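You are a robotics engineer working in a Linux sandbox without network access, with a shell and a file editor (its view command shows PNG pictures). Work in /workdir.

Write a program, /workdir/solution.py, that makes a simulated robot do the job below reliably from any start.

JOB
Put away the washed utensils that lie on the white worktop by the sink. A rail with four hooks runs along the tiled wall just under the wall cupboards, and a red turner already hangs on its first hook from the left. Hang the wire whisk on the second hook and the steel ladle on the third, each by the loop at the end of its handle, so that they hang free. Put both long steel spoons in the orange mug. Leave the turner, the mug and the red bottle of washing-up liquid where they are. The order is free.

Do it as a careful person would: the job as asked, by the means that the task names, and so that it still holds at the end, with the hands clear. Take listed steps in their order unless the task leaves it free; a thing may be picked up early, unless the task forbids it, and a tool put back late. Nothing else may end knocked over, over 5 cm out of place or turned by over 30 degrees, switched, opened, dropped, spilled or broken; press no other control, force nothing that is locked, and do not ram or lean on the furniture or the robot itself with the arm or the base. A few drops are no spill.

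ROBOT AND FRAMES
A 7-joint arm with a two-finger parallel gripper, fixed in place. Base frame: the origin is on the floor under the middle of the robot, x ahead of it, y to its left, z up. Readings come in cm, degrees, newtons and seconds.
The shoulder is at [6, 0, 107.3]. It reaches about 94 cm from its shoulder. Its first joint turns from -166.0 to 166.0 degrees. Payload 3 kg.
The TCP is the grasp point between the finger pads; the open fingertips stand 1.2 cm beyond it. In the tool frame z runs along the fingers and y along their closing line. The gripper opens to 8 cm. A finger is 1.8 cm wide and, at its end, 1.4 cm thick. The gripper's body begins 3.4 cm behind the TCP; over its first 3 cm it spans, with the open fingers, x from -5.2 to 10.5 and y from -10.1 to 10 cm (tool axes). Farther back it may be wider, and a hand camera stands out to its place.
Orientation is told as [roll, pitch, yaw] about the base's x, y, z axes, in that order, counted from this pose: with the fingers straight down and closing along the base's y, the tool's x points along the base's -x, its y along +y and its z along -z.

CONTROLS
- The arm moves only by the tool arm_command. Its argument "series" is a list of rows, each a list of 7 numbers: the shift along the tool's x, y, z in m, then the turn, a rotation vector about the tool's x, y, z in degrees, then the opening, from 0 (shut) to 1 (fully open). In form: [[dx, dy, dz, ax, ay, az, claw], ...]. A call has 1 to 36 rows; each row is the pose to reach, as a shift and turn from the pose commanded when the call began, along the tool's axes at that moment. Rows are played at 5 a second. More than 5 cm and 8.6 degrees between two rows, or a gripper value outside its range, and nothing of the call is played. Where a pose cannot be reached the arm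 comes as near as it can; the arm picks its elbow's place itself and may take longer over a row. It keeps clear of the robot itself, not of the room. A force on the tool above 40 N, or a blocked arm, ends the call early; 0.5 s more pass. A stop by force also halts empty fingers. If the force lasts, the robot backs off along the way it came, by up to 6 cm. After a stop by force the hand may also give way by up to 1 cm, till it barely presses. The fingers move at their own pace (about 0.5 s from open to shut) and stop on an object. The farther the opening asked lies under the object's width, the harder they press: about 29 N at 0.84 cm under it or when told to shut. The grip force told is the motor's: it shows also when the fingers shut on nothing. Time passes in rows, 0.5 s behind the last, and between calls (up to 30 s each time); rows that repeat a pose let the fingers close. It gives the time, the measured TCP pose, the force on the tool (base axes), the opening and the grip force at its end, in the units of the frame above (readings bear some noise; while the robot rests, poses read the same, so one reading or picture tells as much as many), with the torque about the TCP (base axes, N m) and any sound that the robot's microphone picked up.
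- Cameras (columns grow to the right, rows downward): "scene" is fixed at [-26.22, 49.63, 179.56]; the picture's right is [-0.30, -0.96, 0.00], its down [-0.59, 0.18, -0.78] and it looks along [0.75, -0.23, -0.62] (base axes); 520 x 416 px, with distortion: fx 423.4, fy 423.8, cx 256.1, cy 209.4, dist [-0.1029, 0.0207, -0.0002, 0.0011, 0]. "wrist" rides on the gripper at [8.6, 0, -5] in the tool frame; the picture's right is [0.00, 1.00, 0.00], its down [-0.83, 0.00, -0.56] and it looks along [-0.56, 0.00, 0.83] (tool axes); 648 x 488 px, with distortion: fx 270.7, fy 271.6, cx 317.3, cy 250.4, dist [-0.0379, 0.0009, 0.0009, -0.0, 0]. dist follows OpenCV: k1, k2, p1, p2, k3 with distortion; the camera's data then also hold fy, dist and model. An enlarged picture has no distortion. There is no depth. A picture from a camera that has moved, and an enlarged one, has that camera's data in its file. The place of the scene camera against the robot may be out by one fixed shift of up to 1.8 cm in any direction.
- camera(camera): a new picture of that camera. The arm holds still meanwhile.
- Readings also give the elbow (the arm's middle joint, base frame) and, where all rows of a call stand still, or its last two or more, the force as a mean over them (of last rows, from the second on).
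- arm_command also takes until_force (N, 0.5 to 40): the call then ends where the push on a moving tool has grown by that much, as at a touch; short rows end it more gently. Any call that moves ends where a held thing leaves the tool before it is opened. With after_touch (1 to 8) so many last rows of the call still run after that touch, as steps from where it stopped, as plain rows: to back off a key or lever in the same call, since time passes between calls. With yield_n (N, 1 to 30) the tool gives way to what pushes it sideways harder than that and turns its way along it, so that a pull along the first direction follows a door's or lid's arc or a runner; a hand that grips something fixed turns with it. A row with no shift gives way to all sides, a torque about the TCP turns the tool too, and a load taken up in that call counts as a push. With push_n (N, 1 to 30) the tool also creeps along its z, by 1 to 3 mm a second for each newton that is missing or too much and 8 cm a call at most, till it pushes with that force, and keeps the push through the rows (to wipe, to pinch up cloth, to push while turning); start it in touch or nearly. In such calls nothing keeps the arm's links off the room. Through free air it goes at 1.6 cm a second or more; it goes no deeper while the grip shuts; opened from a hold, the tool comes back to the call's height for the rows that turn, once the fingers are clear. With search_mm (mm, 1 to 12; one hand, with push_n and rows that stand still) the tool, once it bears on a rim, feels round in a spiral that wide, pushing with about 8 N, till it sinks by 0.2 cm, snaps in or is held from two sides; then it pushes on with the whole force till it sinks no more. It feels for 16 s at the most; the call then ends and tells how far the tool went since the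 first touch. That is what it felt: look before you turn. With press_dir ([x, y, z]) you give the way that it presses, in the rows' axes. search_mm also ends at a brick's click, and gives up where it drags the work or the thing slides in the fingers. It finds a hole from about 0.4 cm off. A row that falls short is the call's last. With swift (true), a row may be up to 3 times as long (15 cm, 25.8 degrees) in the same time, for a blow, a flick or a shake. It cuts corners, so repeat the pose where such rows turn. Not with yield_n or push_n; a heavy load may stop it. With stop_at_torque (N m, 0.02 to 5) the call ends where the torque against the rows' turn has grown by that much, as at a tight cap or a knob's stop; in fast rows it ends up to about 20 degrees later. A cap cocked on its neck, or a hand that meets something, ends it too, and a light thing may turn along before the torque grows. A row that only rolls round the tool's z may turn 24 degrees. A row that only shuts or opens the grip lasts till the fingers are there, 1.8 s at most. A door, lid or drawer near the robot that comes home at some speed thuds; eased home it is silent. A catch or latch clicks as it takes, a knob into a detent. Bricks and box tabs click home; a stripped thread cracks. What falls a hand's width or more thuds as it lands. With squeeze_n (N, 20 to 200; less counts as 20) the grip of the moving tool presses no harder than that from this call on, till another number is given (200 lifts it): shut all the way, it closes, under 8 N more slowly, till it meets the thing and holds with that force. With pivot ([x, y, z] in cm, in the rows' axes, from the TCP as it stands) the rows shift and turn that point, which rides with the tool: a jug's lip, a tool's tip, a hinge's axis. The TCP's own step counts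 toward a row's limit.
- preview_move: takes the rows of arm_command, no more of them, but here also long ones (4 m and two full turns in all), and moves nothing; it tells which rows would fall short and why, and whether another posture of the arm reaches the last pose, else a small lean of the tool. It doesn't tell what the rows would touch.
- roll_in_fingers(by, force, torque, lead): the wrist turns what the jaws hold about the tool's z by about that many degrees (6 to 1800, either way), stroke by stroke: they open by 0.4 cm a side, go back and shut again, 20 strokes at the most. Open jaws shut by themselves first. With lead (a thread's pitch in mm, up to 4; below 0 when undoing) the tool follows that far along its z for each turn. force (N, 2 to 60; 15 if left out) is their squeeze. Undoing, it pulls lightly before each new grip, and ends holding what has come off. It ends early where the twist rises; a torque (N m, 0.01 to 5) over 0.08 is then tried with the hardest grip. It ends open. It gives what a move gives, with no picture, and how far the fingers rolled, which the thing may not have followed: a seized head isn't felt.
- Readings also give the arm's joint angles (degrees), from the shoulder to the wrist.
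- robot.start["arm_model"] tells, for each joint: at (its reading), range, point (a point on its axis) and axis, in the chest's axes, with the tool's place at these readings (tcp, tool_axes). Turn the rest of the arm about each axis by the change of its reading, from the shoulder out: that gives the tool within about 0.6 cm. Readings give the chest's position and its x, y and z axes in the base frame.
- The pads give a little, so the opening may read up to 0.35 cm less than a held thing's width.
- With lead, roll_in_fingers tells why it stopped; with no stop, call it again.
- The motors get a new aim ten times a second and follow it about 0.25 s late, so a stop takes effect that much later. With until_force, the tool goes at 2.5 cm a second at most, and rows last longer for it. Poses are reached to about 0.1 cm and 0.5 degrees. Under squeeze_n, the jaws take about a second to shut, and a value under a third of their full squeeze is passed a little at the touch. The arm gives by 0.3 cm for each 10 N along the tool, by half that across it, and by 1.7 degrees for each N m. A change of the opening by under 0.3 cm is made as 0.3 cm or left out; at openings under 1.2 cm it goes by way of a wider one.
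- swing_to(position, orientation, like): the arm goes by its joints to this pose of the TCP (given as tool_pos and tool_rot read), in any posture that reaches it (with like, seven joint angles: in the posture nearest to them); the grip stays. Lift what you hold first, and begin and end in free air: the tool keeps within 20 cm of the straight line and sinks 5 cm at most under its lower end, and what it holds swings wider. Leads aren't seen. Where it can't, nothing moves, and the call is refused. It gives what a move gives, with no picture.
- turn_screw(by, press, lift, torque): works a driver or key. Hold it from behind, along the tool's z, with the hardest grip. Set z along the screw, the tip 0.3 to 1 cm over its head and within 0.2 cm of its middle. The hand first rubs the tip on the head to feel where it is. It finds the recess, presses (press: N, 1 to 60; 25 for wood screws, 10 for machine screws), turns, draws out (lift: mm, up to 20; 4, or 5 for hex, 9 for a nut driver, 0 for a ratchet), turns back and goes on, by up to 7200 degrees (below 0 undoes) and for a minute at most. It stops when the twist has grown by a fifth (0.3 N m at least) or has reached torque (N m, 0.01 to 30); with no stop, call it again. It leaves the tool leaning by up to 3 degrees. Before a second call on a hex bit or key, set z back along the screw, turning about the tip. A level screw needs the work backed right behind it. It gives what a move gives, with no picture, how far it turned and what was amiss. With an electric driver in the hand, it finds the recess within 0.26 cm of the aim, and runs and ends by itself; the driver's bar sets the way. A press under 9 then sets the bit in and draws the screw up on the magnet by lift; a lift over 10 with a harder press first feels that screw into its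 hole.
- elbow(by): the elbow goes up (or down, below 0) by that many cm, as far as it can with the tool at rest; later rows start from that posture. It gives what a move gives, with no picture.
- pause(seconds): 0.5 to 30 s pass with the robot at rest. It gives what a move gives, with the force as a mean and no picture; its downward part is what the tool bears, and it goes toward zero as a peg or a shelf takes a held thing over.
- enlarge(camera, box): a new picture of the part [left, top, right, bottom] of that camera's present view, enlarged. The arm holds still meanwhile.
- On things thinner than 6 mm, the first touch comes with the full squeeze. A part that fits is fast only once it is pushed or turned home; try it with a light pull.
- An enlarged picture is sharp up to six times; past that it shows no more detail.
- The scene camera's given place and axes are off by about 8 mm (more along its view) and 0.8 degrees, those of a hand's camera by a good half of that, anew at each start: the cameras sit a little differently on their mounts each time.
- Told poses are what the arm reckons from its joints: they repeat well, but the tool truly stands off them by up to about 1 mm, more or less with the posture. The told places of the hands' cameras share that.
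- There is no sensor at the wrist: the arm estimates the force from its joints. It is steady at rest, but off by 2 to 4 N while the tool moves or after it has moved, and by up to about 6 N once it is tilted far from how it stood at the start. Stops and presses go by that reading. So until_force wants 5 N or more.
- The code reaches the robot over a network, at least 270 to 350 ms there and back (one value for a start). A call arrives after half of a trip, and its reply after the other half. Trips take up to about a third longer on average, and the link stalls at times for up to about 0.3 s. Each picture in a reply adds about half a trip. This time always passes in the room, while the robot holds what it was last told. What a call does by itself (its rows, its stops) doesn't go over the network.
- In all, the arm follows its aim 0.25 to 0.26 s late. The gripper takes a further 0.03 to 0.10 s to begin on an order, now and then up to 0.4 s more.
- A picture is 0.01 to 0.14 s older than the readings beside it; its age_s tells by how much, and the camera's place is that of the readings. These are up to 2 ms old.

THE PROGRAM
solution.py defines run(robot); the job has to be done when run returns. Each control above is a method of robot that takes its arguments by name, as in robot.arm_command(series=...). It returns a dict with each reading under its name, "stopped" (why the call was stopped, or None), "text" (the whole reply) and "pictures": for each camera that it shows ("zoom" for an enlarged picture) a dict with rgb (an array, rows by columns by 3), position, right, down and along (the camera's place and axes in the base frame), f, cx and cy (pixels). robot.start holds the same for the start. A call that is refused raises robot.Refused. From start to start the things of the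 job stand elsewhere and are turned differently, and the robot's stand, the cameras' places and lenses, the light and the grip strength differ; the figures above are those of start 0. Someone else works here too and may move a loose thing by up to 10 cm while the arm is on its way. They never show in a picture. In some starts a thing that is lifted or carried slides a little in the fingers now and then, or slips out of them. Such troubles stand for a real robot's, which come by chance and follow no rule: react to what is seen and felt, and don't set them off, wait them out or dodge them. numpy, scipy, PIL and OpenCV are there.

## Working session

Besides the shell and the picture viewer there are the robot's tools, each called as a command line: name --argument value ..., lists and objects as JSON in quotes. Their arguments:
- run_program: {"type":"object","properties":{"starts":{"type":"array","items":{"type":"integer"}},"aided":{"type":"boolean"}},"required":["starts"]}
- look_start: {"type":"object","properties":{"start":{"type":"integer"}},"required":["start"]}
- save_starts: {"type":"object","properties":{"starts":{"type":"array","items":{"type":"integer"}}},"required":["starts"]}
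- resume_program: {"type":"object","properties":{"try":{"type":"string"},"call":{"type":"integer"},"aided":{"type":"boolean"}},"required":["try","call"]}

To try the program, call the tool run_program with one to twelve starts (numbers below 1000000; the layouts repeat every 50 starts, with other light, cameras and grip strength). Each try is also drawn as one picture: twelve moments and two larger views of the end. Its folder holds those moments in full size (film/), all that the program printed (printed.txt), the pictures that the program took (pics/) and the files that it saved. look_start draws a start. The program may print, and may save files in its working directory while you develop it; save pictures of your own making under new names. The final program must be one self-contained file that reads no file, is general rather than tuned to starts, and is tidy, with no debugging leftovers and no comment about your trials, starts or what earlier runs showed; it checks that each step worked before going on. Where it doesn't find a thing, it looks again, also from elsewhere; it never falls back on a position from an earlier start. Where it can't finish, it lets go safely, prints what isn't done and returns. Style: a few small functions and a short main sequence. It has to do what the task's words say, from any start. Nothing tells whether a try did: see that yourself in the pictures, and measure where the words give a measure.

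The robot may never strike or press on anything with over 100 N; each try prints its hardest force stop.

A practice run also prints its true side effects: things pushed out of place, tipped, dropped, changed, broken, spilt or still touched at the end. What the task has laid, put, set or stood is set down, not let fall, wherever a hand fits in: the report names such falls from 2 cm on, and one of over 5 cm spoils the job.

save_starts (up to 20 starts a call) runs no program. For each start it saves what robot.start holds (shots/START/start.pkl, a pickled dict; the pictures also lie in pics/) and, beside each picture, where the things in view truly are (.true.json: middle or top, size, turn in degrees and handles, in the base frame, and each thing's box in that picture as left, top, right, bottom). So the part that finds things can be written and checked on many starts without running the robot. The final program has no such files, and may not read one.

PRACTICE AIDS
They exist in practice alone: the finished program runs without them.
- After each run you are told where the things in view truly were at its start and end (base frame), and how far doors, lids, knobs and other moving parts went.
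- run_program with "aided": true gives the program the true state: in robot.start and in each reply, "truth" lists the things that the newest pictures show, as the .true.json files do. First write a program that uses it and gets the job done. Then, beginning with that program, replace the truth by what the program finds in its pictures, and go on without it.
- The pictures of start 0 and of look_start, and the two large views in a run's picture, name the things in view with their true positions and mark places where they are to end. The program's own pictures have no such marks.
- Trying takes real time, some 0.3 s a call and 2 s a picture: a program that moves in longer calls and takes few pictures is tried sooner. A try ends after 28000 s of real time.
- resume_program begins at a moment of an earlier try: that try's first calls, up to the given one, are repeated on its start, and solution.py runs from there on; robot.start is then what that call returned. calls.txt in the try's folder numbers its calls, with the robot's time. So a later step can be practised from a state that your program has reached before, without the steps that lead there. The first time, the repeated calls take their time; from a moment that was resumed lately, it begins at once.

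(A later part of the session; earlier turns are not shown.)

```bash
cd /workdir && wc -l src/*.py && cat src/a_geometry.py src/b_model.py src/c_arm.py
```

```text
   81 src/a_geometry.py
  100 src/b_model.py
  255 src/c_arm.py
  180 src/d_view.py
   35 src/e_kitchen.py
   80 src/f_things.py
   53 src/g_survey.py
  201 src/h_pick.py
  156 src/i_hang.py
  111 src/j_mug.py
   72 src/k_job.py
 1324 total
"""Hang the whisk and the ladle on their hooks and stand both long spoons in the mug.

Lengths are in cm, angles in degrees and poses are 4 x 4 matrices.  Once the kitchen has been found in the
pictures, all is reckoned in its frame: x towards the wall, y to the left along it, z up from the floor, with
the origin under the second hook.
"""
import collections
import contextlib
import copy
import itertools

import cv2
import numpy as np
from scipy import ndimage
from scipy.spatial.transform import Rotation

X, Y, Z = np.eye(3)
RANDOM = np.random.default_rng(0)


class Failed(Exception):
    """A step did not work."""


# ---------------------------------------------------------------- geometry

def unit(v):
    return np.asarray(v, float) / np.linalg.norm(v, axis=-1, keepdims=True)


def pose(position=(0, 0, 0), axes=np.eye(3)):
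    T = np.eye(4)
    T[:3, :3], T[:3, 3] = axes, position
    return T


def turn(axis, angle):
    return pose(axes=Rotation.from_rotvec(np.asarray(axis, float) * angle, degrees=True).as_matrix())


def nudge(six):
    """The pose made of a shift and a rotation vector."""
    return pose(six[:3]) @ turn(six[3:], 1)


def as_six(T):
    return np.r_[T[:3, 3], Rotation.from_matrix(T[:3, :3]).as_rotvec(degrees=True)]


def between(A, B):
    """Pose B as seen from pose A."""
    return np.linalg.solve(A, B)


def back(tool, distance):
    return tool @ pose(-distance * Z)


def heading(v):
    return np.degrees(np.arctan2(v[1], v[0]))


def carry(T, points):
    return np.asarray(points, float) @ T[:3, :3].T + T[:3, 3]


def carry_balls(T, balls):
    return np.c_[carry(T, balls[:, :3]), balls[:, 3]]


def ball_row(first, last, count):
    """Balls (x, y, z, radius) evenly spaced from one to another."""
    return np.linspace(first, last, count)


def glide(A, B, step, swivel):
    """Poses after A up to B, at most so many cm and degrees apart."""
    six = as_six(between(A, B))
    count = int(max(np.linalg.norm(six[:3]) / step, np.linalg.norm(six[3:]) / swivel)) + 1
    return [A @ nudge(six * (k + 1) / count) for k in range(count)]


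# ---------------------------------------------------------------- the arm and the kitchen as bodies

LINKS = [(0, 0, 0), (0, 0, -90), (0, 31.6, 90), (8.25, 0, 90), (-8.25, 38.4, -90), (0, 0, 90), (8.8, 0, 90)]
SENSE, ZERO = np.array([1, 1, 1, -1, 1, -1, 1]), np.array([0, 0, 0, 0, 0, 180, 180])
LOWEST, HIGHEST = np.array([-160, -95, -160, 33, -160, -29, -206]), np.array([160, 95, 160, 166, 160, 157, 116])
SHOULDER, WRIST_TO_TCP = np.array([6, 0, 107.3]), 20.7
FINGERS_DOWN = np.diag([-1.0, 1, -1])
ARM_BALLS = {2: [(0, 0, -18, 6.2), (0, 0, -10, 6.2), (4, 2, -4, 6.2), (8.25, 5, 0, 6)],
             3: [(0, 0, 5, 6), (-4, 4, 1, 6.2), (-8.25, 10, 0, 6.2)],
             4: [(0, 0, -22, 6), (0, 4, -18, 5), (0, 8, -13, 3.8), (0, 9, -8, 3.8), (0, 8.3, 0, 5.2), (0, 4, 0, 5.4)],
             5: [(0, 0, 0.8, 5.2), (8.8, 4.3, 0, 5.3), (8.8, -1.5, 0, 4.8)]}
HAND_BALLS = np.vstack([ball_row((0, -8.3, z, 2.1), (0, 8.3, z, 2.1), 9) for z in (-5.2, -8.2)]
                       + [[(0, 0, -13.5, 5), (0, 7.5, -12, 2.8), (0, -7.5, -12, 2.8), (-3.8, 0, -6.4, 2.9),
                           (5.5, 0, -8, 1.4), (9.4, 0, -6.2, 2.4)]])
STAND_BALLS = np.vstack([ball_row((4, 0, 80, 11), (6, 0, 107, 10), 4), ball_row((-16, 17, 76, 4), (-16, 17, 150, 4), 14),
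                         ball_row((-13, 10, 155, 9), (-13, 26, 155, 9), 3)])

WORKTOP = 91.0
FRONT, RIGHT_END, WALL = -56.2, -92.3, 5.5
SINK = (-46.7, 3.3, -6.8, 46.2)
FURNITURE = np.array([                                 # boxes: lowest corner, highest corner
    [(FRONT, -300, 0), (99, 300, WORKTOP)],
    [(FRONT - 4, -300, 0), (99, 300, 86)],             # handles of the floor units
    [(WALL, -300, 0), (99, 300, 300)],
    [(-27.8, -300, 151.5), (99, 300, 300)],            # wall cupboards
    [(-32.5, -300, 155), (99, 300, 300)],              # their handles
    [(1.2, -30, 146), (99, 20, 150)],                  # rail
    [(-22.5, 18, 110), (3, 23, 128.5)],                # tap
    [(-5, 10, 91), (3, 26, 112)],
    [(-22, 32, 91), (99, 300, 128)],                   # second tap and soap
    [(-60, 50, 91), (99, 300, 135)],                   # things beyond the sink
    [(-1.5, 8.3, 119), (2, 11.7, 144)],                # turner
    [(-2, 6, 110), (2, 14, 120)],
    [(-7, -42.5, 91), (2, -33, 114)],                  # bottle
    [(-25.2, -67.5, 91), (99, -44.2, 117)],            # waste dryer
    [(-28.5, -60.5, 110), (-24, -51, 116)],            # the handle of its lid
    [(-25, -91, 91), (99, -69.5, 132.5)],              # water purifier
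    [(-39, -91, 116), (99, -69.5, 132.5)],
    [(-37.5, -88.5, 91), (99, -71.5, 93.3)],           # its tray
    [(-60, -300, 0), (99, -93, 104)],                  # things on the next table
    [(-30, -300, 0), (99, -91, 150)]])


def link_poses(base, joints):
    """For n postures, the poses of the seven links and of the tool: n x 8 x 4 x 4."""
    angles = np.radians(np.atleast_2d(joints) * SENSE + ZERO)
    T, poses = base @ pose(SHOULDER), []
    for (length, offset, twist), c, s in zip(LINKS, np.cos(angles.T), np.sin(angles.T)):
        ct, st = np.cos(np.radians(twist)), np.sin(np.radians(twist))
        step = np.tile([[0, 0, 0, length], [0, 0, -st, -st * offset], [0, 0, ct, ct * offset], [0, 0, 0, 1]], (len(c), 1, 1))
        step[:, :3, :2] = np.array([[c, -s], [s * ct, c * ct], [s * st, c * st]]).transpose(2, 0, 1)
        T = T @ step
        poses.append(T)
    return np.stack(poses + [T @ pose(WRIST_TO_TCP * Z)], 1)


def solve_joints(base, goal, seeds, rounds=40):
    """The postures near the seeds that bring the tool to the goal, and which of them do."""
    joints = np.array(np.atleast_2d(seeds), float)
    for _ in range(rounds):
        links = link_poses(base, joints)
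        tool = links[:, 7]
        miss = np.c_[(goal[:3, 3] - tool[:, :3, 3]) / 30,
                     Rotation.from_matrix(goal[:3, :3] @ tool[:, :3, :3].transpose(0, 2, 1)).as_rotvec()]
        there = np.abs(miss).max(1) < 0.002
        if there.all():
            break
        axes = links[:, :7, :3, 2] * SENSE[:, None]
        J = np.concatenate([np.cross(axes, tool[:, None, :3, 3] - links[:, :7, :3, 3]) / 30, axes], 2)
        J[((joints <= LOWEST) | (joints >= HIGHEST)) & (RANDOM.random(joints.shape) < 0.7)] = 0
        step = (J @ np.linalg.solve(J.transpose(0, 2, 1) @ J + 0.001 * np.eye(6), miss[..., None]))[..., 0]
        step *= 0.5 / np.maximum(np.abs(step).max(1, keepdims=True), 0.5)
        joints = np.clip(joints + np.degrees(step), LOWEST, HIGHEST)
    return joints, there


def placed(poses, balls):
    """Balls that ride on each of n poses: n x balls x 4."""
    balls = np.asarray(balls, float)
    centres = balls[:, :3] @ poses[:, :3, :3].transpose(0, 2, 1) + poses[:, None, :3, 3]
    return np.concatenate([centres, np.broadcast_to(balls[:, 3:], centres.shape[:2] + (1,))], 2)


def gap_to_boxes(balls, boxes):
    x, y, z = (np.maximum(boxes[:, 0, k] - balls[..., k, None], balls[..., k, None] - boxes[:, 1, k]) for k in range(3))
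    distance = np.sqrt(sum(np.maximum(outside, 0) ** 2 for outside in (x, y, z))) + np.minimum(np.maximum(np.maximum(x, y), z), 0)
    return (distance.min(-1) - balls[..., 3]).min(-1, initial=99)


def gap_to_balls(balls, others):
    a, b = balls[..., :3], others[..., :3].swapaxes(-1, -2)
    distance = np.sqrt(np.abs((a ** 2).sum(-1, keepdims=True) + (b ** 2).sum(-2, keepdims=True) - 2 * a @ b))
    return ((distance - others[..., None, :, 3]).min(-1, initial=99) - balls[..., 3]).min(-1, initial=99)


def finger_balls(opening):
    return np.array([(x, side * (opening / 2 + y), z, r) for side in (-1, 1)
                     for x, y, z, r in ((0.3, 0.7, 0.5, 0.7), (-0.3, 0.7, 0.5, 0.7), (0, 0.7, -0.5, 0.9), (0, 1.7, -2.2, 1.2))])


# ---------------------------------------------------------------- moving

NO_BALLS = np.zeros((0, 4))
MOST_ELBOW_LEAN = 0.55                                 # the sine of it; farther out the robot picks postures of its own
OVER_THINGS = WORKTOP + 9                              # between places the hand keeps above all that lies about


def connect(ends, free):
    """A chain of postures between two, by two random trees that grow together."""
    trees = [[[end]] for end in ends]
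    for attempt in range(1500):
        sample = ends[0] + RANDOM.random() * (ends[1] - ends[0]) + RANDOM.normal(0, min(8 + attempt / 3, 60), 7)
        sample, reached = np.clip(sample, LOWEST, HIGHEST), []
        for tree in trees:
            branch = min(tree, key=lambda way: np.linalg.norm(way[-1] - sample))
            nearer = branch[-1] + 20 * unit(sample - branch[-1] + 1e-9)
            if free(branch[-1], sample):
                tree.append(branch + [sample])
                reached.append(tree[-1])
            elif free(branch[-1], nearer):
                tree.append(branch + [nearer])
        if len(reached) == 2:
            return reached[0] + reached[1][-2::-1]
    raise Failed("no free way for the arm")


def shortened(way, free):
    """The chain of postures, with its corners left out or pulled in as far as there is room."""
    for _ in range(30 * len(way)):
        k = RANDOM.integers(1, len(way) - 1)
        corner = way[k] + RANDOM.random(7) ** 2 * ((way[k - 1] + way[k + 1]) / 2 - way[k])
        if len(way) > 3 and free(way[k - 1], way[k + 1]):
            del way[k]
        elif free(way[k - 1], corner, way[k + 1]):
            way[k] = corner
    return way


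class Arm:
    """The robot, with what is known of the room round it."""

    def __init__(self, robot):
        self.robot = robot
        self.base = np.eye(4)                          # the robot's place in the kitchen
        self.mount = np.eye(4)                         # the hand camera's true place, seen from its told one
        self.clutter = {}                              # balls round each loose thing, by name
        self.holding, self.held = None, np.eye(4)      # the name of the held thing and its pose in the tool's frame
        self.load = NO_BALLS                           # balls round it, in the same frame
        self.refused = []                              # postures that the robot would not go to
        self.reading = robot.start
        self.told = self.measured()                    # the pose last commanded, in the robot's frame
        self.opening = min(8.0, self.width)

    def measured(self):
        axes = Rotation.from_euler("xyz", self.reading["tool_rot"], degrees=True).as_matrix() @ FINGERS_DOWN
        return pose(self.reading["tool_pos"], axes)

    tool = property(lambda self: self.base @ self.measured())
    aim = property(lambda self: self.base @ self.told)
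    joints = property(lambda self: np.array(self.reading["joint angles"], float))
    width = property(lambda self: self.reading["gripper_width"])

    @contextlib.contextmanager
    def allowing(self, name):
        """For a while, let the hand come to the named thing."""
        balls = self.clutter.pop(name)
        try:
            yield
        finally:
            self.clutter[name] = balls

    def emptied(self):
        """A twin for planning that leaves the load out."""
        twin = copy.copy(self)
        twin.load = NO_BALLS
        return twin

    def tool_for(self, place):
        """The tool's pose that puts the held thing in this one."""
        return place @ np.linalg.inv(self.held)

    def gap(self, balls, boxes=FURNITURE):
        """For n sets of balls, the room that each leaves."""
        around = np.vstack([carry_balls(self.base, STAND_BALLS[4:]), *self.clutter.values()])
        return np.minimum(gap_to_boxes(balls, boxes), gap_to_balls(balls, around))

    def hand_room(self, tools, opening=None):
        """For n poses of the tool, the room round the hand and its load.  Only the fingers may touch the worktop."""
        fingers = np.vstack([finger_balls(self.opening if opening is None else opening), self.load])
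        return np.minimum(self.gap(placed(tools, HAND_BALLS)), self.gap(placed(tools, fingers), FURNITURE[2:]) + 0.3)

    def room(self, joints, opening=None, above=0):
        """For n postures, the room round the arm, its hand and its load; the last two also keep above a height."""
        links = link_poses(self.base, joints)
        limbs = {k: placed(links[:, k], balls) for k, balls in ARM_BALLS.items()}
        hand, load = placed(links[:, 7], np.vstack([HAND_BALLS, finger_balls(self.opening)])), placed(links[:, 7], self.load)
        trunk = np.concatenate([limbs[2], placed(np.tile(self.base, (len(links), 1, 1)), STAND_BALLS[:4])], 1)
        return np.min([self.hand_room(links[:, 7], opening), self.gap(np.concatenate([*limbs.values()], 1)) - 1,
                       gap_to_balls(np.concatenate([limbs[5], hand], 1), trunk) - 1,
                       gap_to_balls(load, np.concatenate([trunk, limbs[3], limbs[4]], 1)),
                       np.concatenate([hand, load], 1).dot([0, 0, 1, -1]).min(1) - above,
                       60 * (MOST_ELBOW_LEAN - np.abs(links[:, 3, 2, 2])),
                       *[np.abs(joints - posture).max(1) / 4 - 2 for posture in self.refused]], 0)

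    def ranked(self, tools, costs, opening=None):
        """The numbers of those poses that are free and within reach, the cheapest and most comfortable first."""
        tools = np.array(tools)
        wrist = tools[:, :3, 3] - WRIST_TO_TCP * tools[:, :3, 2] - carry(self.base, SHOULDER)
        reach = np.hypot((wrist * tools[:, :3, 2]).sum(1), np.linalg.norm(np.cross(wrist, tools[:, :3, 2]), axis=1) - LINKS[6][0])
        room = self.hand_room(tools, opening)
        costs = costs + 2 * np.exp(-np.maximum(room, 0)) + np.exp((np.abs(reach - 47) - 23) / 2)
        return [k for k in np.argsort(costs) if room[k] > 0.4 and 22 < reach[k] < 70.8]

    def plan(self, ways, opening, away=0):
        """Of the ways, which come best first, an early one that the arm follows with ease: its number and first posture.

        At the end of a way the hand lets go and draws back by 'away'."""
        options, empty = [], self.emptied()
        for number, way in enumerate(ways):
            if options and len(options) > 4 * (min(options)[0] - 1):
                break
            poses = [T for A, B in zip(way, way[1:]) for T in glide(A, B, 3, 10)]
            retreat = glide(way[-1], back(way[-1], away), 3, 10)
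            if min(self.hand_room(np.array([way[0], *poses]), opening).min(), empty.hand_room(np.array(retreat), opening).min()) > 0.3:
                starts = self.postures(way[0])
                paths = self.follow(starts[self.room(starts, opening) > 0.3][:12], poses + retreat)
                rooms = np.array([min(self.room(path[:-len(retreat)], opening).min(), empty.room(path, opening).min()) for path in paths])
                costs = [self.strain(path).max() + np.abs(path[0] - self.joints).mean() / 100 for path in paths] + np.exp(-rooms)
                if (rooms > 0.3).any():
                    best = np.argmin(costs + 99 * (rooms <= 0.3))
                    options.append((costs[best] + len(options) / 10, number, paths[best][0]))
        if not options:
            raise Failed("the arm can't get there")
        return min(options)[1:]

    def postures(self, goal, count=60):
        """Postures that put the tool at the goal, the handiest first."""
        seeds = RANDOM.uniform(LOWEST, HIGHEST, (count, 7))
        reach = carry(np.linalg.inv(self.base), goal[:3, 3]) - SHOULDER
        seeds[:, :3] = RANDOM.normal((np.degrees(np.arctan2(reach[1], reach[0])), 10, 0), (35, 30, 45), (count, 3))
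        seeds[0] = self.joints
        joints, there = solve_joints(self.base, goal, np.clip(seeds, LOWEST, HIGHEST))
        joints = joints[there]
        return joints[np.argsort(self.strain(joints) + np.abs(joints - self.joints).mean(1) / 100)]

    def strain(self, joints):
        """How near postures are to the joints' limits, to a straight wrist and to a dropped elbow."""
        slack = np.minimum(joints - LOWEST, HIGHEST - joints)
        elbow = link_poses(self.base, joints)[:, 3, 2, 3]
        return np.exp(-slack / 8).sum(1) + np.exp(-(joints[:, 5] / 12) ** 2) / 2 + (140 - elbow) / 25

    def follow(self, starts, poses):
        """The postures that the arm passes through along the poses, from each of the starts from which it can."""
        paths = starts[:, None]
        for goal in poses:
            joints, there = solve_joints(self.base, goal, paths[:, -1], 12)
            paths = np.hstack([paths, joints[:, None]])[there & (np.abs(joints - paths[:, -1]).max(1) < 30)]
        return paths

    def route(self, goal):
        """Postures on a free way from the present one to the goal."""
        ends = np.array([self.joints, goal])
        at_ends = self.room(ends, above=OVER_THINGS)

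        def free(*corners):
            line = np.vstack([np.linspace(a, b, int(np.abs(b - a).max() / 2) + 2) for a, b in zip(corners, corners[1:])])
            from_ends = np.abs(line[:, None] - ends).max(2)
            return (self.room(line, above=OVER_THINGS) > np.minimum(3, (at_ends - 0.3 + from_ends / 12).min(1))).all()

        return ends if free(*ends) else shortened(connect(ends, free), free)

    def swing(self, start, goal):
        """Go straight in the joints, in steps that are the shorter the less room there is; tells whether the arm did."""
        line = np.linspace(start, goal, 9)
        tools = link_poses(np.eye(4), line)[:, 7]
        places = tools[:, :3, 3]
        bulge = np.linalg.norm(places - np.linspace(places[0], places[-1], 9), axis=1).max()
        if np.abs(goal - start).max() > max(22, 4 * self.room(line).min()) or bulge > 6 or places[:, 2].min() < places[[0, -1], 2].min() - 2:
            return self.swing(start, line[4]) and self.swing(line[4], goal)
        with contextlib.suppress(self.robot.Refused):
            angles = Rotation.from_matrix(tools[-1, :3, :3] @ FINGERS_DOWN).as_euler("xyz", degrees=True)
            self.reading = self.robot.swing_to(position=places[-1].tolist(), orientation=angles.tolist(), like=goal.tolist())
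            self.arrived(tools[-1])
            if np.abs(self.joints - goal)[3:].max() < 8:
                return True
        note("refused", start, goal, self.joints)
        self.refused.append(goal)
        return False

    def arrived(self, told, may_stop=False):
        off = as_six(between(told, self.measured()))
        short = np.linalg.norm(off[:3]) > 0.8 or np.linalg.norm(off[3:]) > 4
        self.told = self.measured() if self.reading["stopped"] or short else told
        if (self.reading["stopped"] or short) and not may_stop:
            raise Failed(f"the arm stopped: {self.reading['stopped'] or 'short of its aim'}")

    def travel(self, goal):
        for _ in range(4):
            way = self.route(goal)
            if all(self.swing(start, end) for start, end in zip(way, way[1:])):
                return
        raise Failed("the arm refuses to go there")

    def move(self, *poses, step=4.0, swivel=8.0, openings=(), **options):
        """Take the tool through the poses in straight lines, then the fingers through the openings."""
        rows = [(T, self.opening) for A, B in zip((self.aim, *poses), poses) for T in glide(A, B, step, swivel)]
        rows += [(poses[-1] if poses else self.aim, opening) for opening in openings]
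        self.opening = rows[-1][1]
        for k in range(0, len(rows), 36):
            series = [[*(as_six(between(self.aim, T)) / (100, 100, 100, 1, 1, 1)), opening / 8] for T, opening in rows[k:k + 36]]
            self.reading = self.robot.arm_command(series=np.array(series).tolist(), **options)
            self.arrived(between(self.base, rows[k:k + 36][-1][0]), "until_force" in options)
            if self.reading["stopped"]:
                break

    def release(self, openings, distance):
        """Open the fingers step by step, draw the hand straight back and open it fully."""
        self.move(openings=openings)
        self.holding, self.load = None, NO_BALLS
        self.move(back(self.aim, distance), step=1.5, openings=[8, 8])

    def look(self, points=None, margin=1.0):
        """A picture from the hand camera, enlarged round the points if any are given."""
        if points is None:
            return View(self, self.robot.camera(camera="wrist")["pictures"]["wrist"])
        start = self.robot.start["pictures"]["wrist"]
        size = np.array(start["rgb"].shape[1::-1])
        seen = carry(np.linalg.inv(self.tool @ self.lens), np.atleast_2d(points))
        pixels = start["f"] * seen[:, :2] / seen[:, 2:] + (start["cx"], start["cy"])
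        half = np.ptp(pixels, axis=0) / 2 + margin * start["f"] / seen[:, 2].min()
        half = size * np.clip((half / size).max(), 1 / 12, 0.499)
        middle = np.clip((pixels.max(0) + pixels.min(0)) / 2, half, size - half)
        box = np.r_[middle - half, middle + half].round().astype(int).tolist()
        return View(self, self.robot.enlarge(camera="wrist", box=box)["pictures"]["zoom"])

    @property
    def lens(self):
        """The hand camera's pose in the tool's frame."""
        start = self.robot.start
        axes = Rotation.from_euler("xyz", start["tool_rot"], degrees=True).as_matrix() @ FINGERS_DOWN
        return between(pose(start["tool_pos"], axes), camera_pose(start["pictures"]["wrist"])) @ self.mount

    def face(self, target, eyes, rolls=range(0, 360, 30)):
        """Go where the hand camera looks at the target from the first of the eyes that it can get to."""
        for eye in eyes:
            along = unit(np.subtract(target, eye))
            right = unit(np.cross(along, Z + 0.01 * X))
            upright = pose(eye, np.c_[right, np.cross(along, right), along])
            joints = np.vstack([self.postures(upright @ turn(Z, roll) @ turn(X, -12) @ np.linalg.inv(self.lens), 8) for roll in rolls])
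            joints = joints[self.room(joints, above=OVER_THINGS) > 2]
            if len(joints):
                return self.travel(joints[np.argmin(self.strain(joints) + np.abs(joints - self.joints).mean(1) / 25)])
        raise Failed("no free place to look from")
```

```bash
cd /workdir && cat src/d_view.py src/e_kitchen.py src/f_things.py src/g_survey.py
```

```text
# ---------------------------------------------------------------- seeing

def camera_pose(picture):
    axes = np.column_stack([picture[k] for k in ("right", "down", "along")])
    return pose(picture["position"], Rotation.from_matrix(axes).as_matrix())


class View:
    """A picture from the hand camera, without distortion and with the hand itself masked out."""

    def __init__(self, arm, picture):
        self.arm, self.told, self.tool, self.cache = arm, camera_pose(picture), arm.measured(), {}
        self.riding = False
        self.focal = np.array([picture["f"], picture.get("fy", picture["f"])])
        self.centre = np.array([picture["cx"], picture["cy"]])
        self.rgb = np.ascontiguousarray(picture["rgb"])
        if "dist" in picture:
            K = np.r_[np.c_[np.diag(self.focal), self.centre], [Z]]
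            self.rgb = cv2.undistort(self.rgb, K, np.array(picture["dist"], float))
        self.shade = np.log(self.rgb.mean(2, dtype=np.float32) + 12)
        self.mask = np.ones(self.shade.shape, np.uint8)
        self.hide(carry_balls(arm.tool, ball_row((2.5, -9, -4.4, 1.15), (2.5, 9, -4.4, 1.15), 37)))
        self.with_fingers = self.mask
        self.hide(carry_balls(arm.tool, finger_balls(arm.width)))

    @property
    def pose(self):
        return (np.linalg.inv(self.tool) if self.riding else self.arm.base) @ self.told @ self.arm.mount

    def in_hand(self):
        """The same view in the tool's frame, for the fingers and what they hold."""
        twin = copy.copy(self)
        twin.riding, twin.mask, twin.cache = True, self.with_fingers, {}
        return twin

    def in_colour(self):
        """The same view with orange for dark."""
        twin, logs = copy.copy(self), np.log(self.rgb.astype(np.float32) + 12)
        twin.shade, twin.cache = (logs[..., 2] - logs[..., 0]) / 2, {}
        return twin

    def hide(self, balls):
        """Leave out what these balls cover."""
        self.mask, self.cache = self.mask.copy(), {}
        for pixel, depth, radius in zip(*self.project(balls[:, :3]), balls[:, 3]):
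            if depth > 1:
                cv2.circle(self.mask, tuple(pixel.astype(int)), int((radius + 0.5) * self.focal[0] / depth), 0, -1)

    def project(self, points):
        """Pixels and depths of points."""
        seen = carry(np.linalg.inv(self.pose), points)
        return self.focal * seen[..., :2] / np.maximum(seen[..., 2:], 0.01) + self.centre, seen[..., 2]

    def sample(self, image, points):
        """What an image that goes with this view holds at a 2-D array of points; 0 out of view."""
        pixels = np.clip(self.project(points)[0], -9, 9999).astype(np.float32)
        return cv2.remap(image, pixels, None, cv2.INTER_LINEAR)

    def shows(self, points):
        """The share of the points that are in view."""
        return self.sample(self.mask, np.reshape(points, (1, -1, 3))).mean()

    def slopes(self, blur):
        """The gradient of the brightness less its soft part, which shadows make, measured against the contrast nearby."""
        if blur not in self.cache:
            sharp = self.shade - ndimage.gaussian_filter(self.shade, 2.5 * blur)
            slope = np.dstack([ndimage.gaussian_filter(sharp, blur, order) for order in ((0, 1), (1, 0))]) * blur * 1.5
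            nearby = np.sqrt(ndimage.gaussian_filter((slope ** 2).sum(2), 3 * blur))
            self.cache[blur] = slope * (self.mask / (nearby + 0.012))[..., None]
        return self.cache[blur]

    def flat_slopes(self, grid):
        """The direction of the brightness's gradient on a level grid."""
        slope = np.dstack([ndimage.gaussian_filter(self.sample(self.shade, grid), 0.8, order) for order in ((1, 0), (0, 1))])
        return slope * cv2.erode(self.sample(self.mask, grid), np.ones((5, 5)))[..., None] / (np.linalg.norm(slope, axis=2, keepdims=True) + 0.025)

    def edge_fit(self, outline, poses, blur, flipped, slack):
        """How well each point of an outline lies on an edge, give or take so many blurs, for each of n poses: n x points.

        A row of an outline is a point on a rod's axis, the rod's direction, and its radius, whose sign picks the
        side.  The thing should be darker than its ground; the reverse counts by the factor 'flipped'."""
        seen = (np.linalg.inv(self.pose) @ poses).astype(np.float32)
        axes, outline = seen[:, :3, :3].transpose(0, 2, 1), outline.astype(np.float32)
        points = outline[:, :3] @ axes + seen[:, None, :3, 3]
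        across = np.cross(outline[:, 3:6] @ axes, points)
        across /= np.linalg.norm(across, axis=2, keepdims=True) + 1e-6
        points += across * outline[:, 6:]
        pixels = self.focal * points[..., :2] / np.maximum(points[..., 2:], 0.01) + self.centre
        outward = across[..., :2] * np.sign(outline[:, 6:]) / (np.linalg.norm(across[..., :2], axis=2, keepdims=True) + 1e-6)
        pixels, best = np.clip(pixels, -999, 9999).astype(np.float32), -9
        for k in np.linspace(-slack, slack, 2 * int(np.ceil(slack / 2)) + 1).tolist():
            slope = cv2.remap(self.slopes(blur), pixels + k * blur * outward, None, cv2.INTER_LINEAR)
            rise = slope[..., 0] * outward[..., 0] + slope[..., 1] * outward[..., 1]
            skew = np.abs(slope[..., 0] * outward[..., 1] - slope[..., 1] * outward[..., 0])
            best = np.maximum(best, (np.maximum(rise, -flipped * rise) - skew) * (1 - (k / (slack + 2)) ** 2))
        return best


def edge(*corners, spacing=0.4):
    """The outline of an edge through the corners, with the darker side on its right as seen from above."""
    return rod(*[(*corner, 1e-4) for corner in corners], spacing=spacing, sides=(1,))


def rod(*corners, spacing=0.4, sides=(1, -1)):
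    """The outline of a round rod through the corners (x, y, z, radius)."""
    corners = np.array(corners, float)
    run = np.r_[0, np.cumsum(np.linalg.norm(np.diff(corners[:, :3], axis=0), axis=1))]
    knots = np.linspace(0, run[-1], int(run[-1] / spacing) + 2)
    line = np.column_stack([np.interp(knots, run, column) for column in corners.T])
    middle, direction = (line[1:] + line[:-1]) / 2, unit(np.diff(line[:, :3], axis=0))
    return np.vstack([np.c_[middle[:, :3], direction, side * middle[:, 3]] for side in sides])


def moved(T, outline):
    return np.c_[carry(T, outline[:, :3]), outline[:, 3:6] @ T[:3, :3].T, outline[:, 6]]


def arc(radius_x, radius_y, first=360, last=0, count=17):
    angles = np.radians(np.linspace(first, last, count))
    return np.c_[radius_x * np.cos(angles), radius_y * np.sin(angles), np.zeros(count)]


def match(views, outline, poses, blur, flipped=0.5, slack=0):
    return np.mean([view.edge_fit(outline, poses, blur, flipped, slack).mean(1) for view in views], 0)


def nudges(sixes):
    poses = np.tile(np.eye(4), (len(sixes), 1, 1))
    poses[:, :3, 3], poses[:, :3, :3] = sixes[:, :3], Rotation.from_rotvec(sixes[:, 3:], degrees=True).as_matrix()
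    return poses


def fit(views, outline, start, spread, blur=1.1, flipped=0.5, tries=4, toll=0.002):
    """The pose near the start at which an outline matches best, and how well.

    It is sought within a spread along and about the start's axes; to go that far along one costs the toll."""
    spread, found = np.asarray(spread, float), []
    pixels = [views[0].project(carry(start @ T, outline[::5, :3]))[0] for T in nudges(RANDOM.normal(0, spread, (20, 6)))]
    widest = np.clip(2 * np.median(np.linalg.norm(np.std(pixels, 0), axis=1)) / blur, 2, 16)
    for attempt in range(tries):
        mean, scatter = RANDOM.normal(0, 0.5 * (attempt > 0), 6), np.eye(6)
        for slack in [*np.geomspace(widest, 2, int(np.log2(widest)))[attempt % 2:], 0]:
            for _ in range(6):
                draws = np.vstack([mean, RANDOM.multivariate_normal(mean, scatter, 120)])
                scores = match(views, outline, start @ nudges(draws * spread), blur, flipped, slack) - (draws ** 2 * toll).sum(1)
                best = draws[np.argsort(-scores)[:15]]
                scatter = 0.15 * scatter + (best - mean).T @ (best - mean) / len(best)
                mean = best.mean(0)
            scatter = 4 * scatter + 0.002 * np.eye(6)
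        found.append((start @ nudge(best[0] * spread), scores.max()))
    return max(found, key=lambda one: one[1])


def flat_grid(corners, height, cell):
    xs, ys = (np.arange(low, high, cell) for low, high in zip(*corners))
    return np.stack(np.meshgrid(xs, ys, [height], indexing="ij"), -1)[:, :, 0]


def search(slopes, grid, outline, yaws, count):
    """The likeliest poses of a flat outline, given the slopes of the brightness on a level grid."""
    cell = grid[1, 0, 0] - grid[0, 0, 0]
    reach = int(np.linalg.norm(outline[:, :2], axis=1).max() / cell + np.abs(outline[:, 6]).max() / cell) + 2
    best, best_yaw = np.zeros(grid.shape[:2]), np.zeros(grid.shape[:2])
    for yaw in yaws:
        turned = moved(turn(Z, yaw), outline)
        outward = np.cross(Z, turned[:, 3:6])
        cells = ((turned[:, :3] + outward * outline[:, 6:]) / cell).round().astype(int) + reach
        stencil = np.zeros((2 * reach + 1, 2 * reach + 1, 3), np.float32)
        stencil[cells[:, 0], cells[:, 1]] = outward * np.sign(outline[:, 6:])
        scores = sum(cv2.filter2D(slopes[..., k], -1, stencil[..., k], borderType=cv2.BORDER_CONSTANT) for k in (0, 1))
        scores /= np.count_nonzero(stencil.any(2))
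        best_yaw[scores > best] = yaw
        best = np.maximum(best, scores)
    found = []
    for _ in range(count):
        j, i = cv2.minMaxLoc(best)[3]
        found.append(pose(grid[i, j]) @ turn(Z, best_yaw[i, j]))
        cv2.circle(best, (j, i), 8, 0, -1)
    return found


# ---------------------------------------------------------------- the camera's seat and the kitchen's place

PAD = np.array([(0.865, 4.15, 0.92), (0.865, 4.92, 0.92), (0.865, 4.94, -0.6), (0.865, 4.83, -0.6), (-0.865, 4.83, -0.6), (-0.865, 4, -0.6)])
PADS_OUTLINE = np.vstack([edge(*PAD, spacing=0.06), edge(*PAD[::-1] * (1, -1, 1), spacing=0.06)])
KITCHEN_OUTLINE = np.vstack([
    edge((FRONT, 60, WORKTOP), (FRONT, RIGHT_END, WORKTOP), (-26, RIGHT_END, WORKTOP), spacing=2),
    edge(*[(SINK[i], SINK[j], WORKTOP + 0.1) for i, j in ((1, 2), (0, 2), (0, 3), (1, 3))], spacing=1.5),
    edge((-24.2, -67, WORKTOP), (-24.2, -45, WORKTOP), spacing=1.5),
    edge((-37, -86, WORKTOP), (-37, -74, WORKTOP), spacing=1.5)])


def calibrate(arm, views):
    """Find how the hand camera truly sits, from where it sees the pads of the open fingers."""
    along = pose(axes=arm.lens[:3, :3])
    pads, _ = fit([view.in_hand() for view in views], moved(np.linalg.inv(along), PADS_OUTLINE), along, (0.35, 0.35, 0.5, 0, 0, 0.6), flipped=0)
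    arm.mount = arm.mount @ between(arm.lens, along @ between(pads, arm.lens))


def find_kitchen(views):
    """The kitchen's pose in the robot's frame, by the edges of the worktop and of the sink, and how well they match."""
    grid = flat_grid(((-20, -130), (130, 130)), WORKTOP, 1)
    slopes = sum(view.flat_slopes(grid) for view in views)
    middle = pose((-45, -20, WORKTOP))
    guesses = search(slopes, grid, moved(np.linalg.inv(middle), KITCHEN_OUTLINE), np.arange(-60, 150, 1.5), 6)
    return max((refine_kitchen(views, guess @ np.linalg.inv(middle)) for guess in guesses), key=lambda found: found[1])


def refine_kitchen(views, guess):
    middle = pose((-45, -20, 0))
    outline = KITCHEN_OUTLINE - np.r_[middle[:3, 3], np.zeros(4)]
    found, score = fit(views, outline, guess @ middle, (0.8, 0.8, 0, 0, 0, 0.8), flipped=0, tries=1)
    return found @ np.linalg.inv(middle), score



# ---------------------------------------------------------------- the things

class Kind:
    """A kind of thing.  Its origin is at the end of its handle, and its x axis points out of that end."""

    def __init__(self, outline, balls, height, pitch, width=0.0, shown=None, play=None):
        self.outline, self.balls = np.vstack(outline), np.vstack(balls)
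        self.height, self.lying = WORKTOP + height, turn(Y, pitch)
        self.width, self.opening = width, width + 1.8  # where it is gripped
        self.shown, self.play = shown, play            # the outline that shows in the hand, and the slips that it can tell


def strip(*corners, spacing=0.4):
    """The outline of a flat strip, given the corners of its left edge with x growing."""
    return np.vstack([edge(*corners, spacing=spacing), edge(*np.array(corners[::-1]) * (1, -1, 1), spacing=spacing)])


WHISK = Kind([rod((-11.3, 0, 0, 1.03), (-1, 0, 0, 1.03)), edge((-0.8, 0.9, 0), (-0.8, -0.9, 0), spacing=0.15),
              rod((-26.3, 0, 0, 2.35), (-24, 0, 0, 2.75), (-22, 0, 0, 2.55), (-20, 0, 0, 2.1), (-16, 0, 0, 1.15), (-12, 0, 0, 0.6), spacing=0.6)],
             [ball_row((-3, 0, 0, 1.1), (-16, 0, 0, 1.1), 8), ball_row((-19, 0, 0, 2), (-25, 0, 0, 3.2), 4)],
             height=0.98, pitch=4.1, width=2.08, shown=rod((-5, 0, 0, 1.04), (-1.1, 0, 0, 1.04), spacing=0.1), play=(0, 0.15, 0, 0, 0, 0.4))
WHISK_LOOP = np.vstack([rod((-0.6, 0, -0.43, 0.1), *np.c_[carry(turn(X, 90), arc(0.5, 0.5, -90, 90, 9)), np.full(9, 0.1)], (-0.6, 0, 0.43, 0.1), spacing=0.06),
                        rod((-6, 0, 0, 1.04), (-1.1, 0, 0, 1.04), spacing=0.12)])
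LADLE_STRIP = [(-16, 0.55, 0.87), (-15, 0.565, 0.87), (-13, 0.6, 0.87), (-11, 0.645, 0.87), (-9.3, 0.688, 0.87)]
LADLE = Kind([strip((-22, 0.5, 1.1), (-17.4, 0.53, 0.9), *LADLE_STRIP, (-5, 0.83, 0.87), (-2.4, 0.96, 0.87), (0.3, 1.02, 0.87)),
              edge((0.9, 0.9, 0.4), (0.9, -0.9, 0.4), spacing=0.15), rod((-27.8, 0, 5.1, 3.7), (-25.5, 0, 5.45, 4.1), spacing=0.2)],
             [ball_row((-3, 0, 0.9, 1), (-24, 0, 1.2, 1), 12), carry_balls(pose((-27, 0, 5.3)) @ turn(Y, 82), np.c_[arc(2.3, 2.3, count=7), np.full(7, 2.3)])],
             height=1.6, pitch=-5.3, width=1.14, shown=strip(*LADLE_STRIP, spacing=0.1), play=(0, 0.2, 0.4, 0, 7, 0.7))
SPOON_BOWL = moved(pose((-18.35, 0, 0)), edge(*arc(2.58, 1.98, 345, 15), spacing=0.3))
SPOON = Kind([strip((-15.8, 0.29, 0), (0, 0.46, 0), spacing=0.5), SPOON_BOWL, edge((0, 0.46, 0), (0, -0.46, 0), spacing=0.15)],
             [ball_row((-0.4, 0, 0, 0.5), (-15.4, 0, 0, 0.5), 16), np.c_[arc(1.8, 1.2, count=9) - (18.35, 0, 0), np.full(9, 0.8)]],
             height=0.3, pitch=1.2, width=0.82, play=(0.5, 0.2, 0.15, 0, 3, 0.8),
             shown=np.vstack([strip((-15.8, 0.29, 0), (0, 0.46, 0), spacing=0.5), SPOON_BOWL, edge((0, 0.46, 0), (0, -0.46, 0), spacing=0.06)]))
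MUG_HANDLE = np.array([(4.2, 0, -1.5, 0.55), (6.4, 0, -1.5, 0.55), (7.3, 0, -2.6, 0.55), (7.2, 0, -5, 0.55), (6, 0, -6.6, 0.55), (4.2, 0, -7, 0.55)])
MUG = Kind([rod(*np.c_[arc(3.88, 3.88, count=49), np.full(49, 0.18)], spacing=0.2), rod((0, 0, -8, 3.9), (0, 0, -0.5, 4)), rod(*MUG_HANDLE, spacing=0.25)],
           [np.c_[arc(3.3, 3.3, count=13) - (0, 0, z), np.full(13, 1)] for z in (0.8, 2.8, 4.8, 6.8)] + [MUG_HANDLE + (0, 0, 0, 0.4)],
           height=9.3, pitch=0)
SINK_BOX = [(SINK[0], SINK[2], 0), (SINK[1], SINK[3], 99)]
WORK_AREA = ((FRONT - 12, RIGHT_END - 6), (WALL - 1, 0))


def on_worktop(points, margin):
    balls = np.c_[points, np.full(len(points), margin)]
    return points[:, 0].min() > FRONT + margin and points[:, 1].min() > RIGHT_END + margin and gap_to_boxes(balls, np.array([SINK_BOX])) > 0


def may_lie(kind, place):
    """Whether the worktop bears a thing in this pose, with nothing in its way."""
    balls = carry_balls(place, kind.balls)
    return on_worktop(np.average(balls[:, :3], 0, balls[:, 3])[None], 0.1) and gap_to_boxes(balls, FURNITURE[2:]) > -2


def settle(views, kind, guess, spread=1.0, tries=4):
    """The pose near the guess in which a thing lies on the worktop, and how well it matches there."""
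    middle = pose(kind.outline[:, :3].mean(0) * (1, 1, 0))
    level = pose((*guess[:2, 3], kind.height)) @ turn(Z, heading(guess[:3, 0]))
    found, score = fit(views, moved(between(middle, kind.lying), kind.outline), level @ middle, np.array([0.8, 0.4, 0, 0, 0, 2.5]) * spread, tries=tries)
    return found @ between(middle, kind.lying), score


def likeness(views, kind, place):
    """How well a thing in this pose agrees with the views; the weakest quarter of its outline counts most."""
    outline = kind.outline
    shown = sum(view.sample(view.mask, carry(place, outline[None, :, :3]))[0].astype(float) for view in views)
    scores = sum(view.edge_fit(outline, place[None], 1.1, 0.5, 1)[0] for view in views) / np.maximum(shown, 1)
    left = outline[:, 1] + outline[:, 3] * outline[:, 6] > 0
    quarters = 2 * left + (outline[:, 0] > np.median(outline[:, 0]))
    return (scores.mean() + min(scores[quarters == k].mean() for k in range(4))) / 2


def spot(views, kind):
    """The pose in which a thing of this kind most likely lies on the worktop, and how well it matches."""
    grid = flat_grid(WORK_AREA, kind.height + np.median(carry(kind.lying, kind.outline[:, :3])[:, 2]), 0.35)
    bare = gap_to_boxes(np.dstack([grid, np.ones(grid.shape[:2])])[:, :, None], np.r_[FURNITURE[2:], [SINK_BOX]]) > 0
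    bare &= (np.abs(grid[..., 0] - FRONT) > 1) & (grid[..., 1] > RIGHT_END + 1)
    found = [settle([view], kind, guess, 0.6, 1)[0] for view in views
             for guess in search(view.flat_slopes(grid) * bare[..., None], grid, kind.outline, range(0, 360, 3), 3)]
    return max(((place, likeness(views, kind, place) * may_lie(kind, place)) for place in found), key=lambda one: one[1])


# ---------------------------------------------------------------- taking stock

KINDS = {"mug": MUG, "ladle": LADLE, "first spoon": SPOON, "second spoon": SPOON, "whisk": WHISK}
SURVEYS = [[(-22, -16, -12, 3), (-38, -24, -12, 3), (-38, -48, -12, 3), (-44, -68, -8, 3)],       # spots, and how far aside to look from
           [(-16, -12, -20, -8), (-18, -32, -16, 8), (-42, -18, 0, -8), (-42, -42, 0, 10), (-42, -62, -14, 12)]]


def get_bearings(arm):
    """Find the kitchen, turning the hand on the spot until the worktop is in view."""
    views, found = [], []
    for swivel in (0, -70, -70, 210):
        if swivel:
            arm.swing(arm.joints, np.clip(arm.joints + swivel * np.eye(7)[6], LOWEST, HIGHEST))
        views.append(arm.look())
        calibrate(arm, views)
        found.append(find_kitchen(views[-1:]))
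        note("kitchen", found[-1][1], as_six(found[-1][0]))
        if found[-1][1] > 0.5:
            break
    kitchen, score = max(found, key=lambda one: one[1])
    if score < 0.4:
        raise Failed("the worktop is not in view")
    arm.base = np.linalg.inv(kitchen)


def look_down(arm, spot, height, aside=0 * X):
    """Go where the camera looks down at a spot on the worktop, from as nearly above it as the arm can."""
    spot = np.r_[spot[:2], WORKTOP]
    home = unit(np.r_[(carry(arm.base, SHOULDER) - spot)[:2], 0])
    arm.face(spot, [spot + aside + back * home + (height - back / 4) * Z for back in range(0, 40, 5)])


def survey(arm, stowed, stations):
    """Look over the whole worktop, and give the poses of what lies there."""
    views = []
    for station in stations:
        look_down(arm, station, 42, (*station[2:], 0))
        views.append(arm.look())
    calibrate(arm, views)
    arm.base = np.linalg.inv(refine_kitchen(views, np.eye(4))[0]) @ arm.base
    places, due = {}, [name for name in KINDS if name not in stowed]
    for least, names in ((0.6, due), (0.4, due), (0.55, [name for name in stowed if KINDS[name] is SPOON])):
        for name in [name for name in names if name not in places]:  # the clearest first, lest one be taken for another
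            kind = KINDS[name]
            place, score = spot([view.in_colour() for view in views] if kind is MUG else views, kind)
            note("spot", name, score, place[:2, 3], heading(place[:3, 0]))
            if score > least:
                places[name], arm.clutter[name] = place, carry_balls(place, kind.balls)
                for view in views:
                    view.hide(arm.clutter[name])
    return places
```

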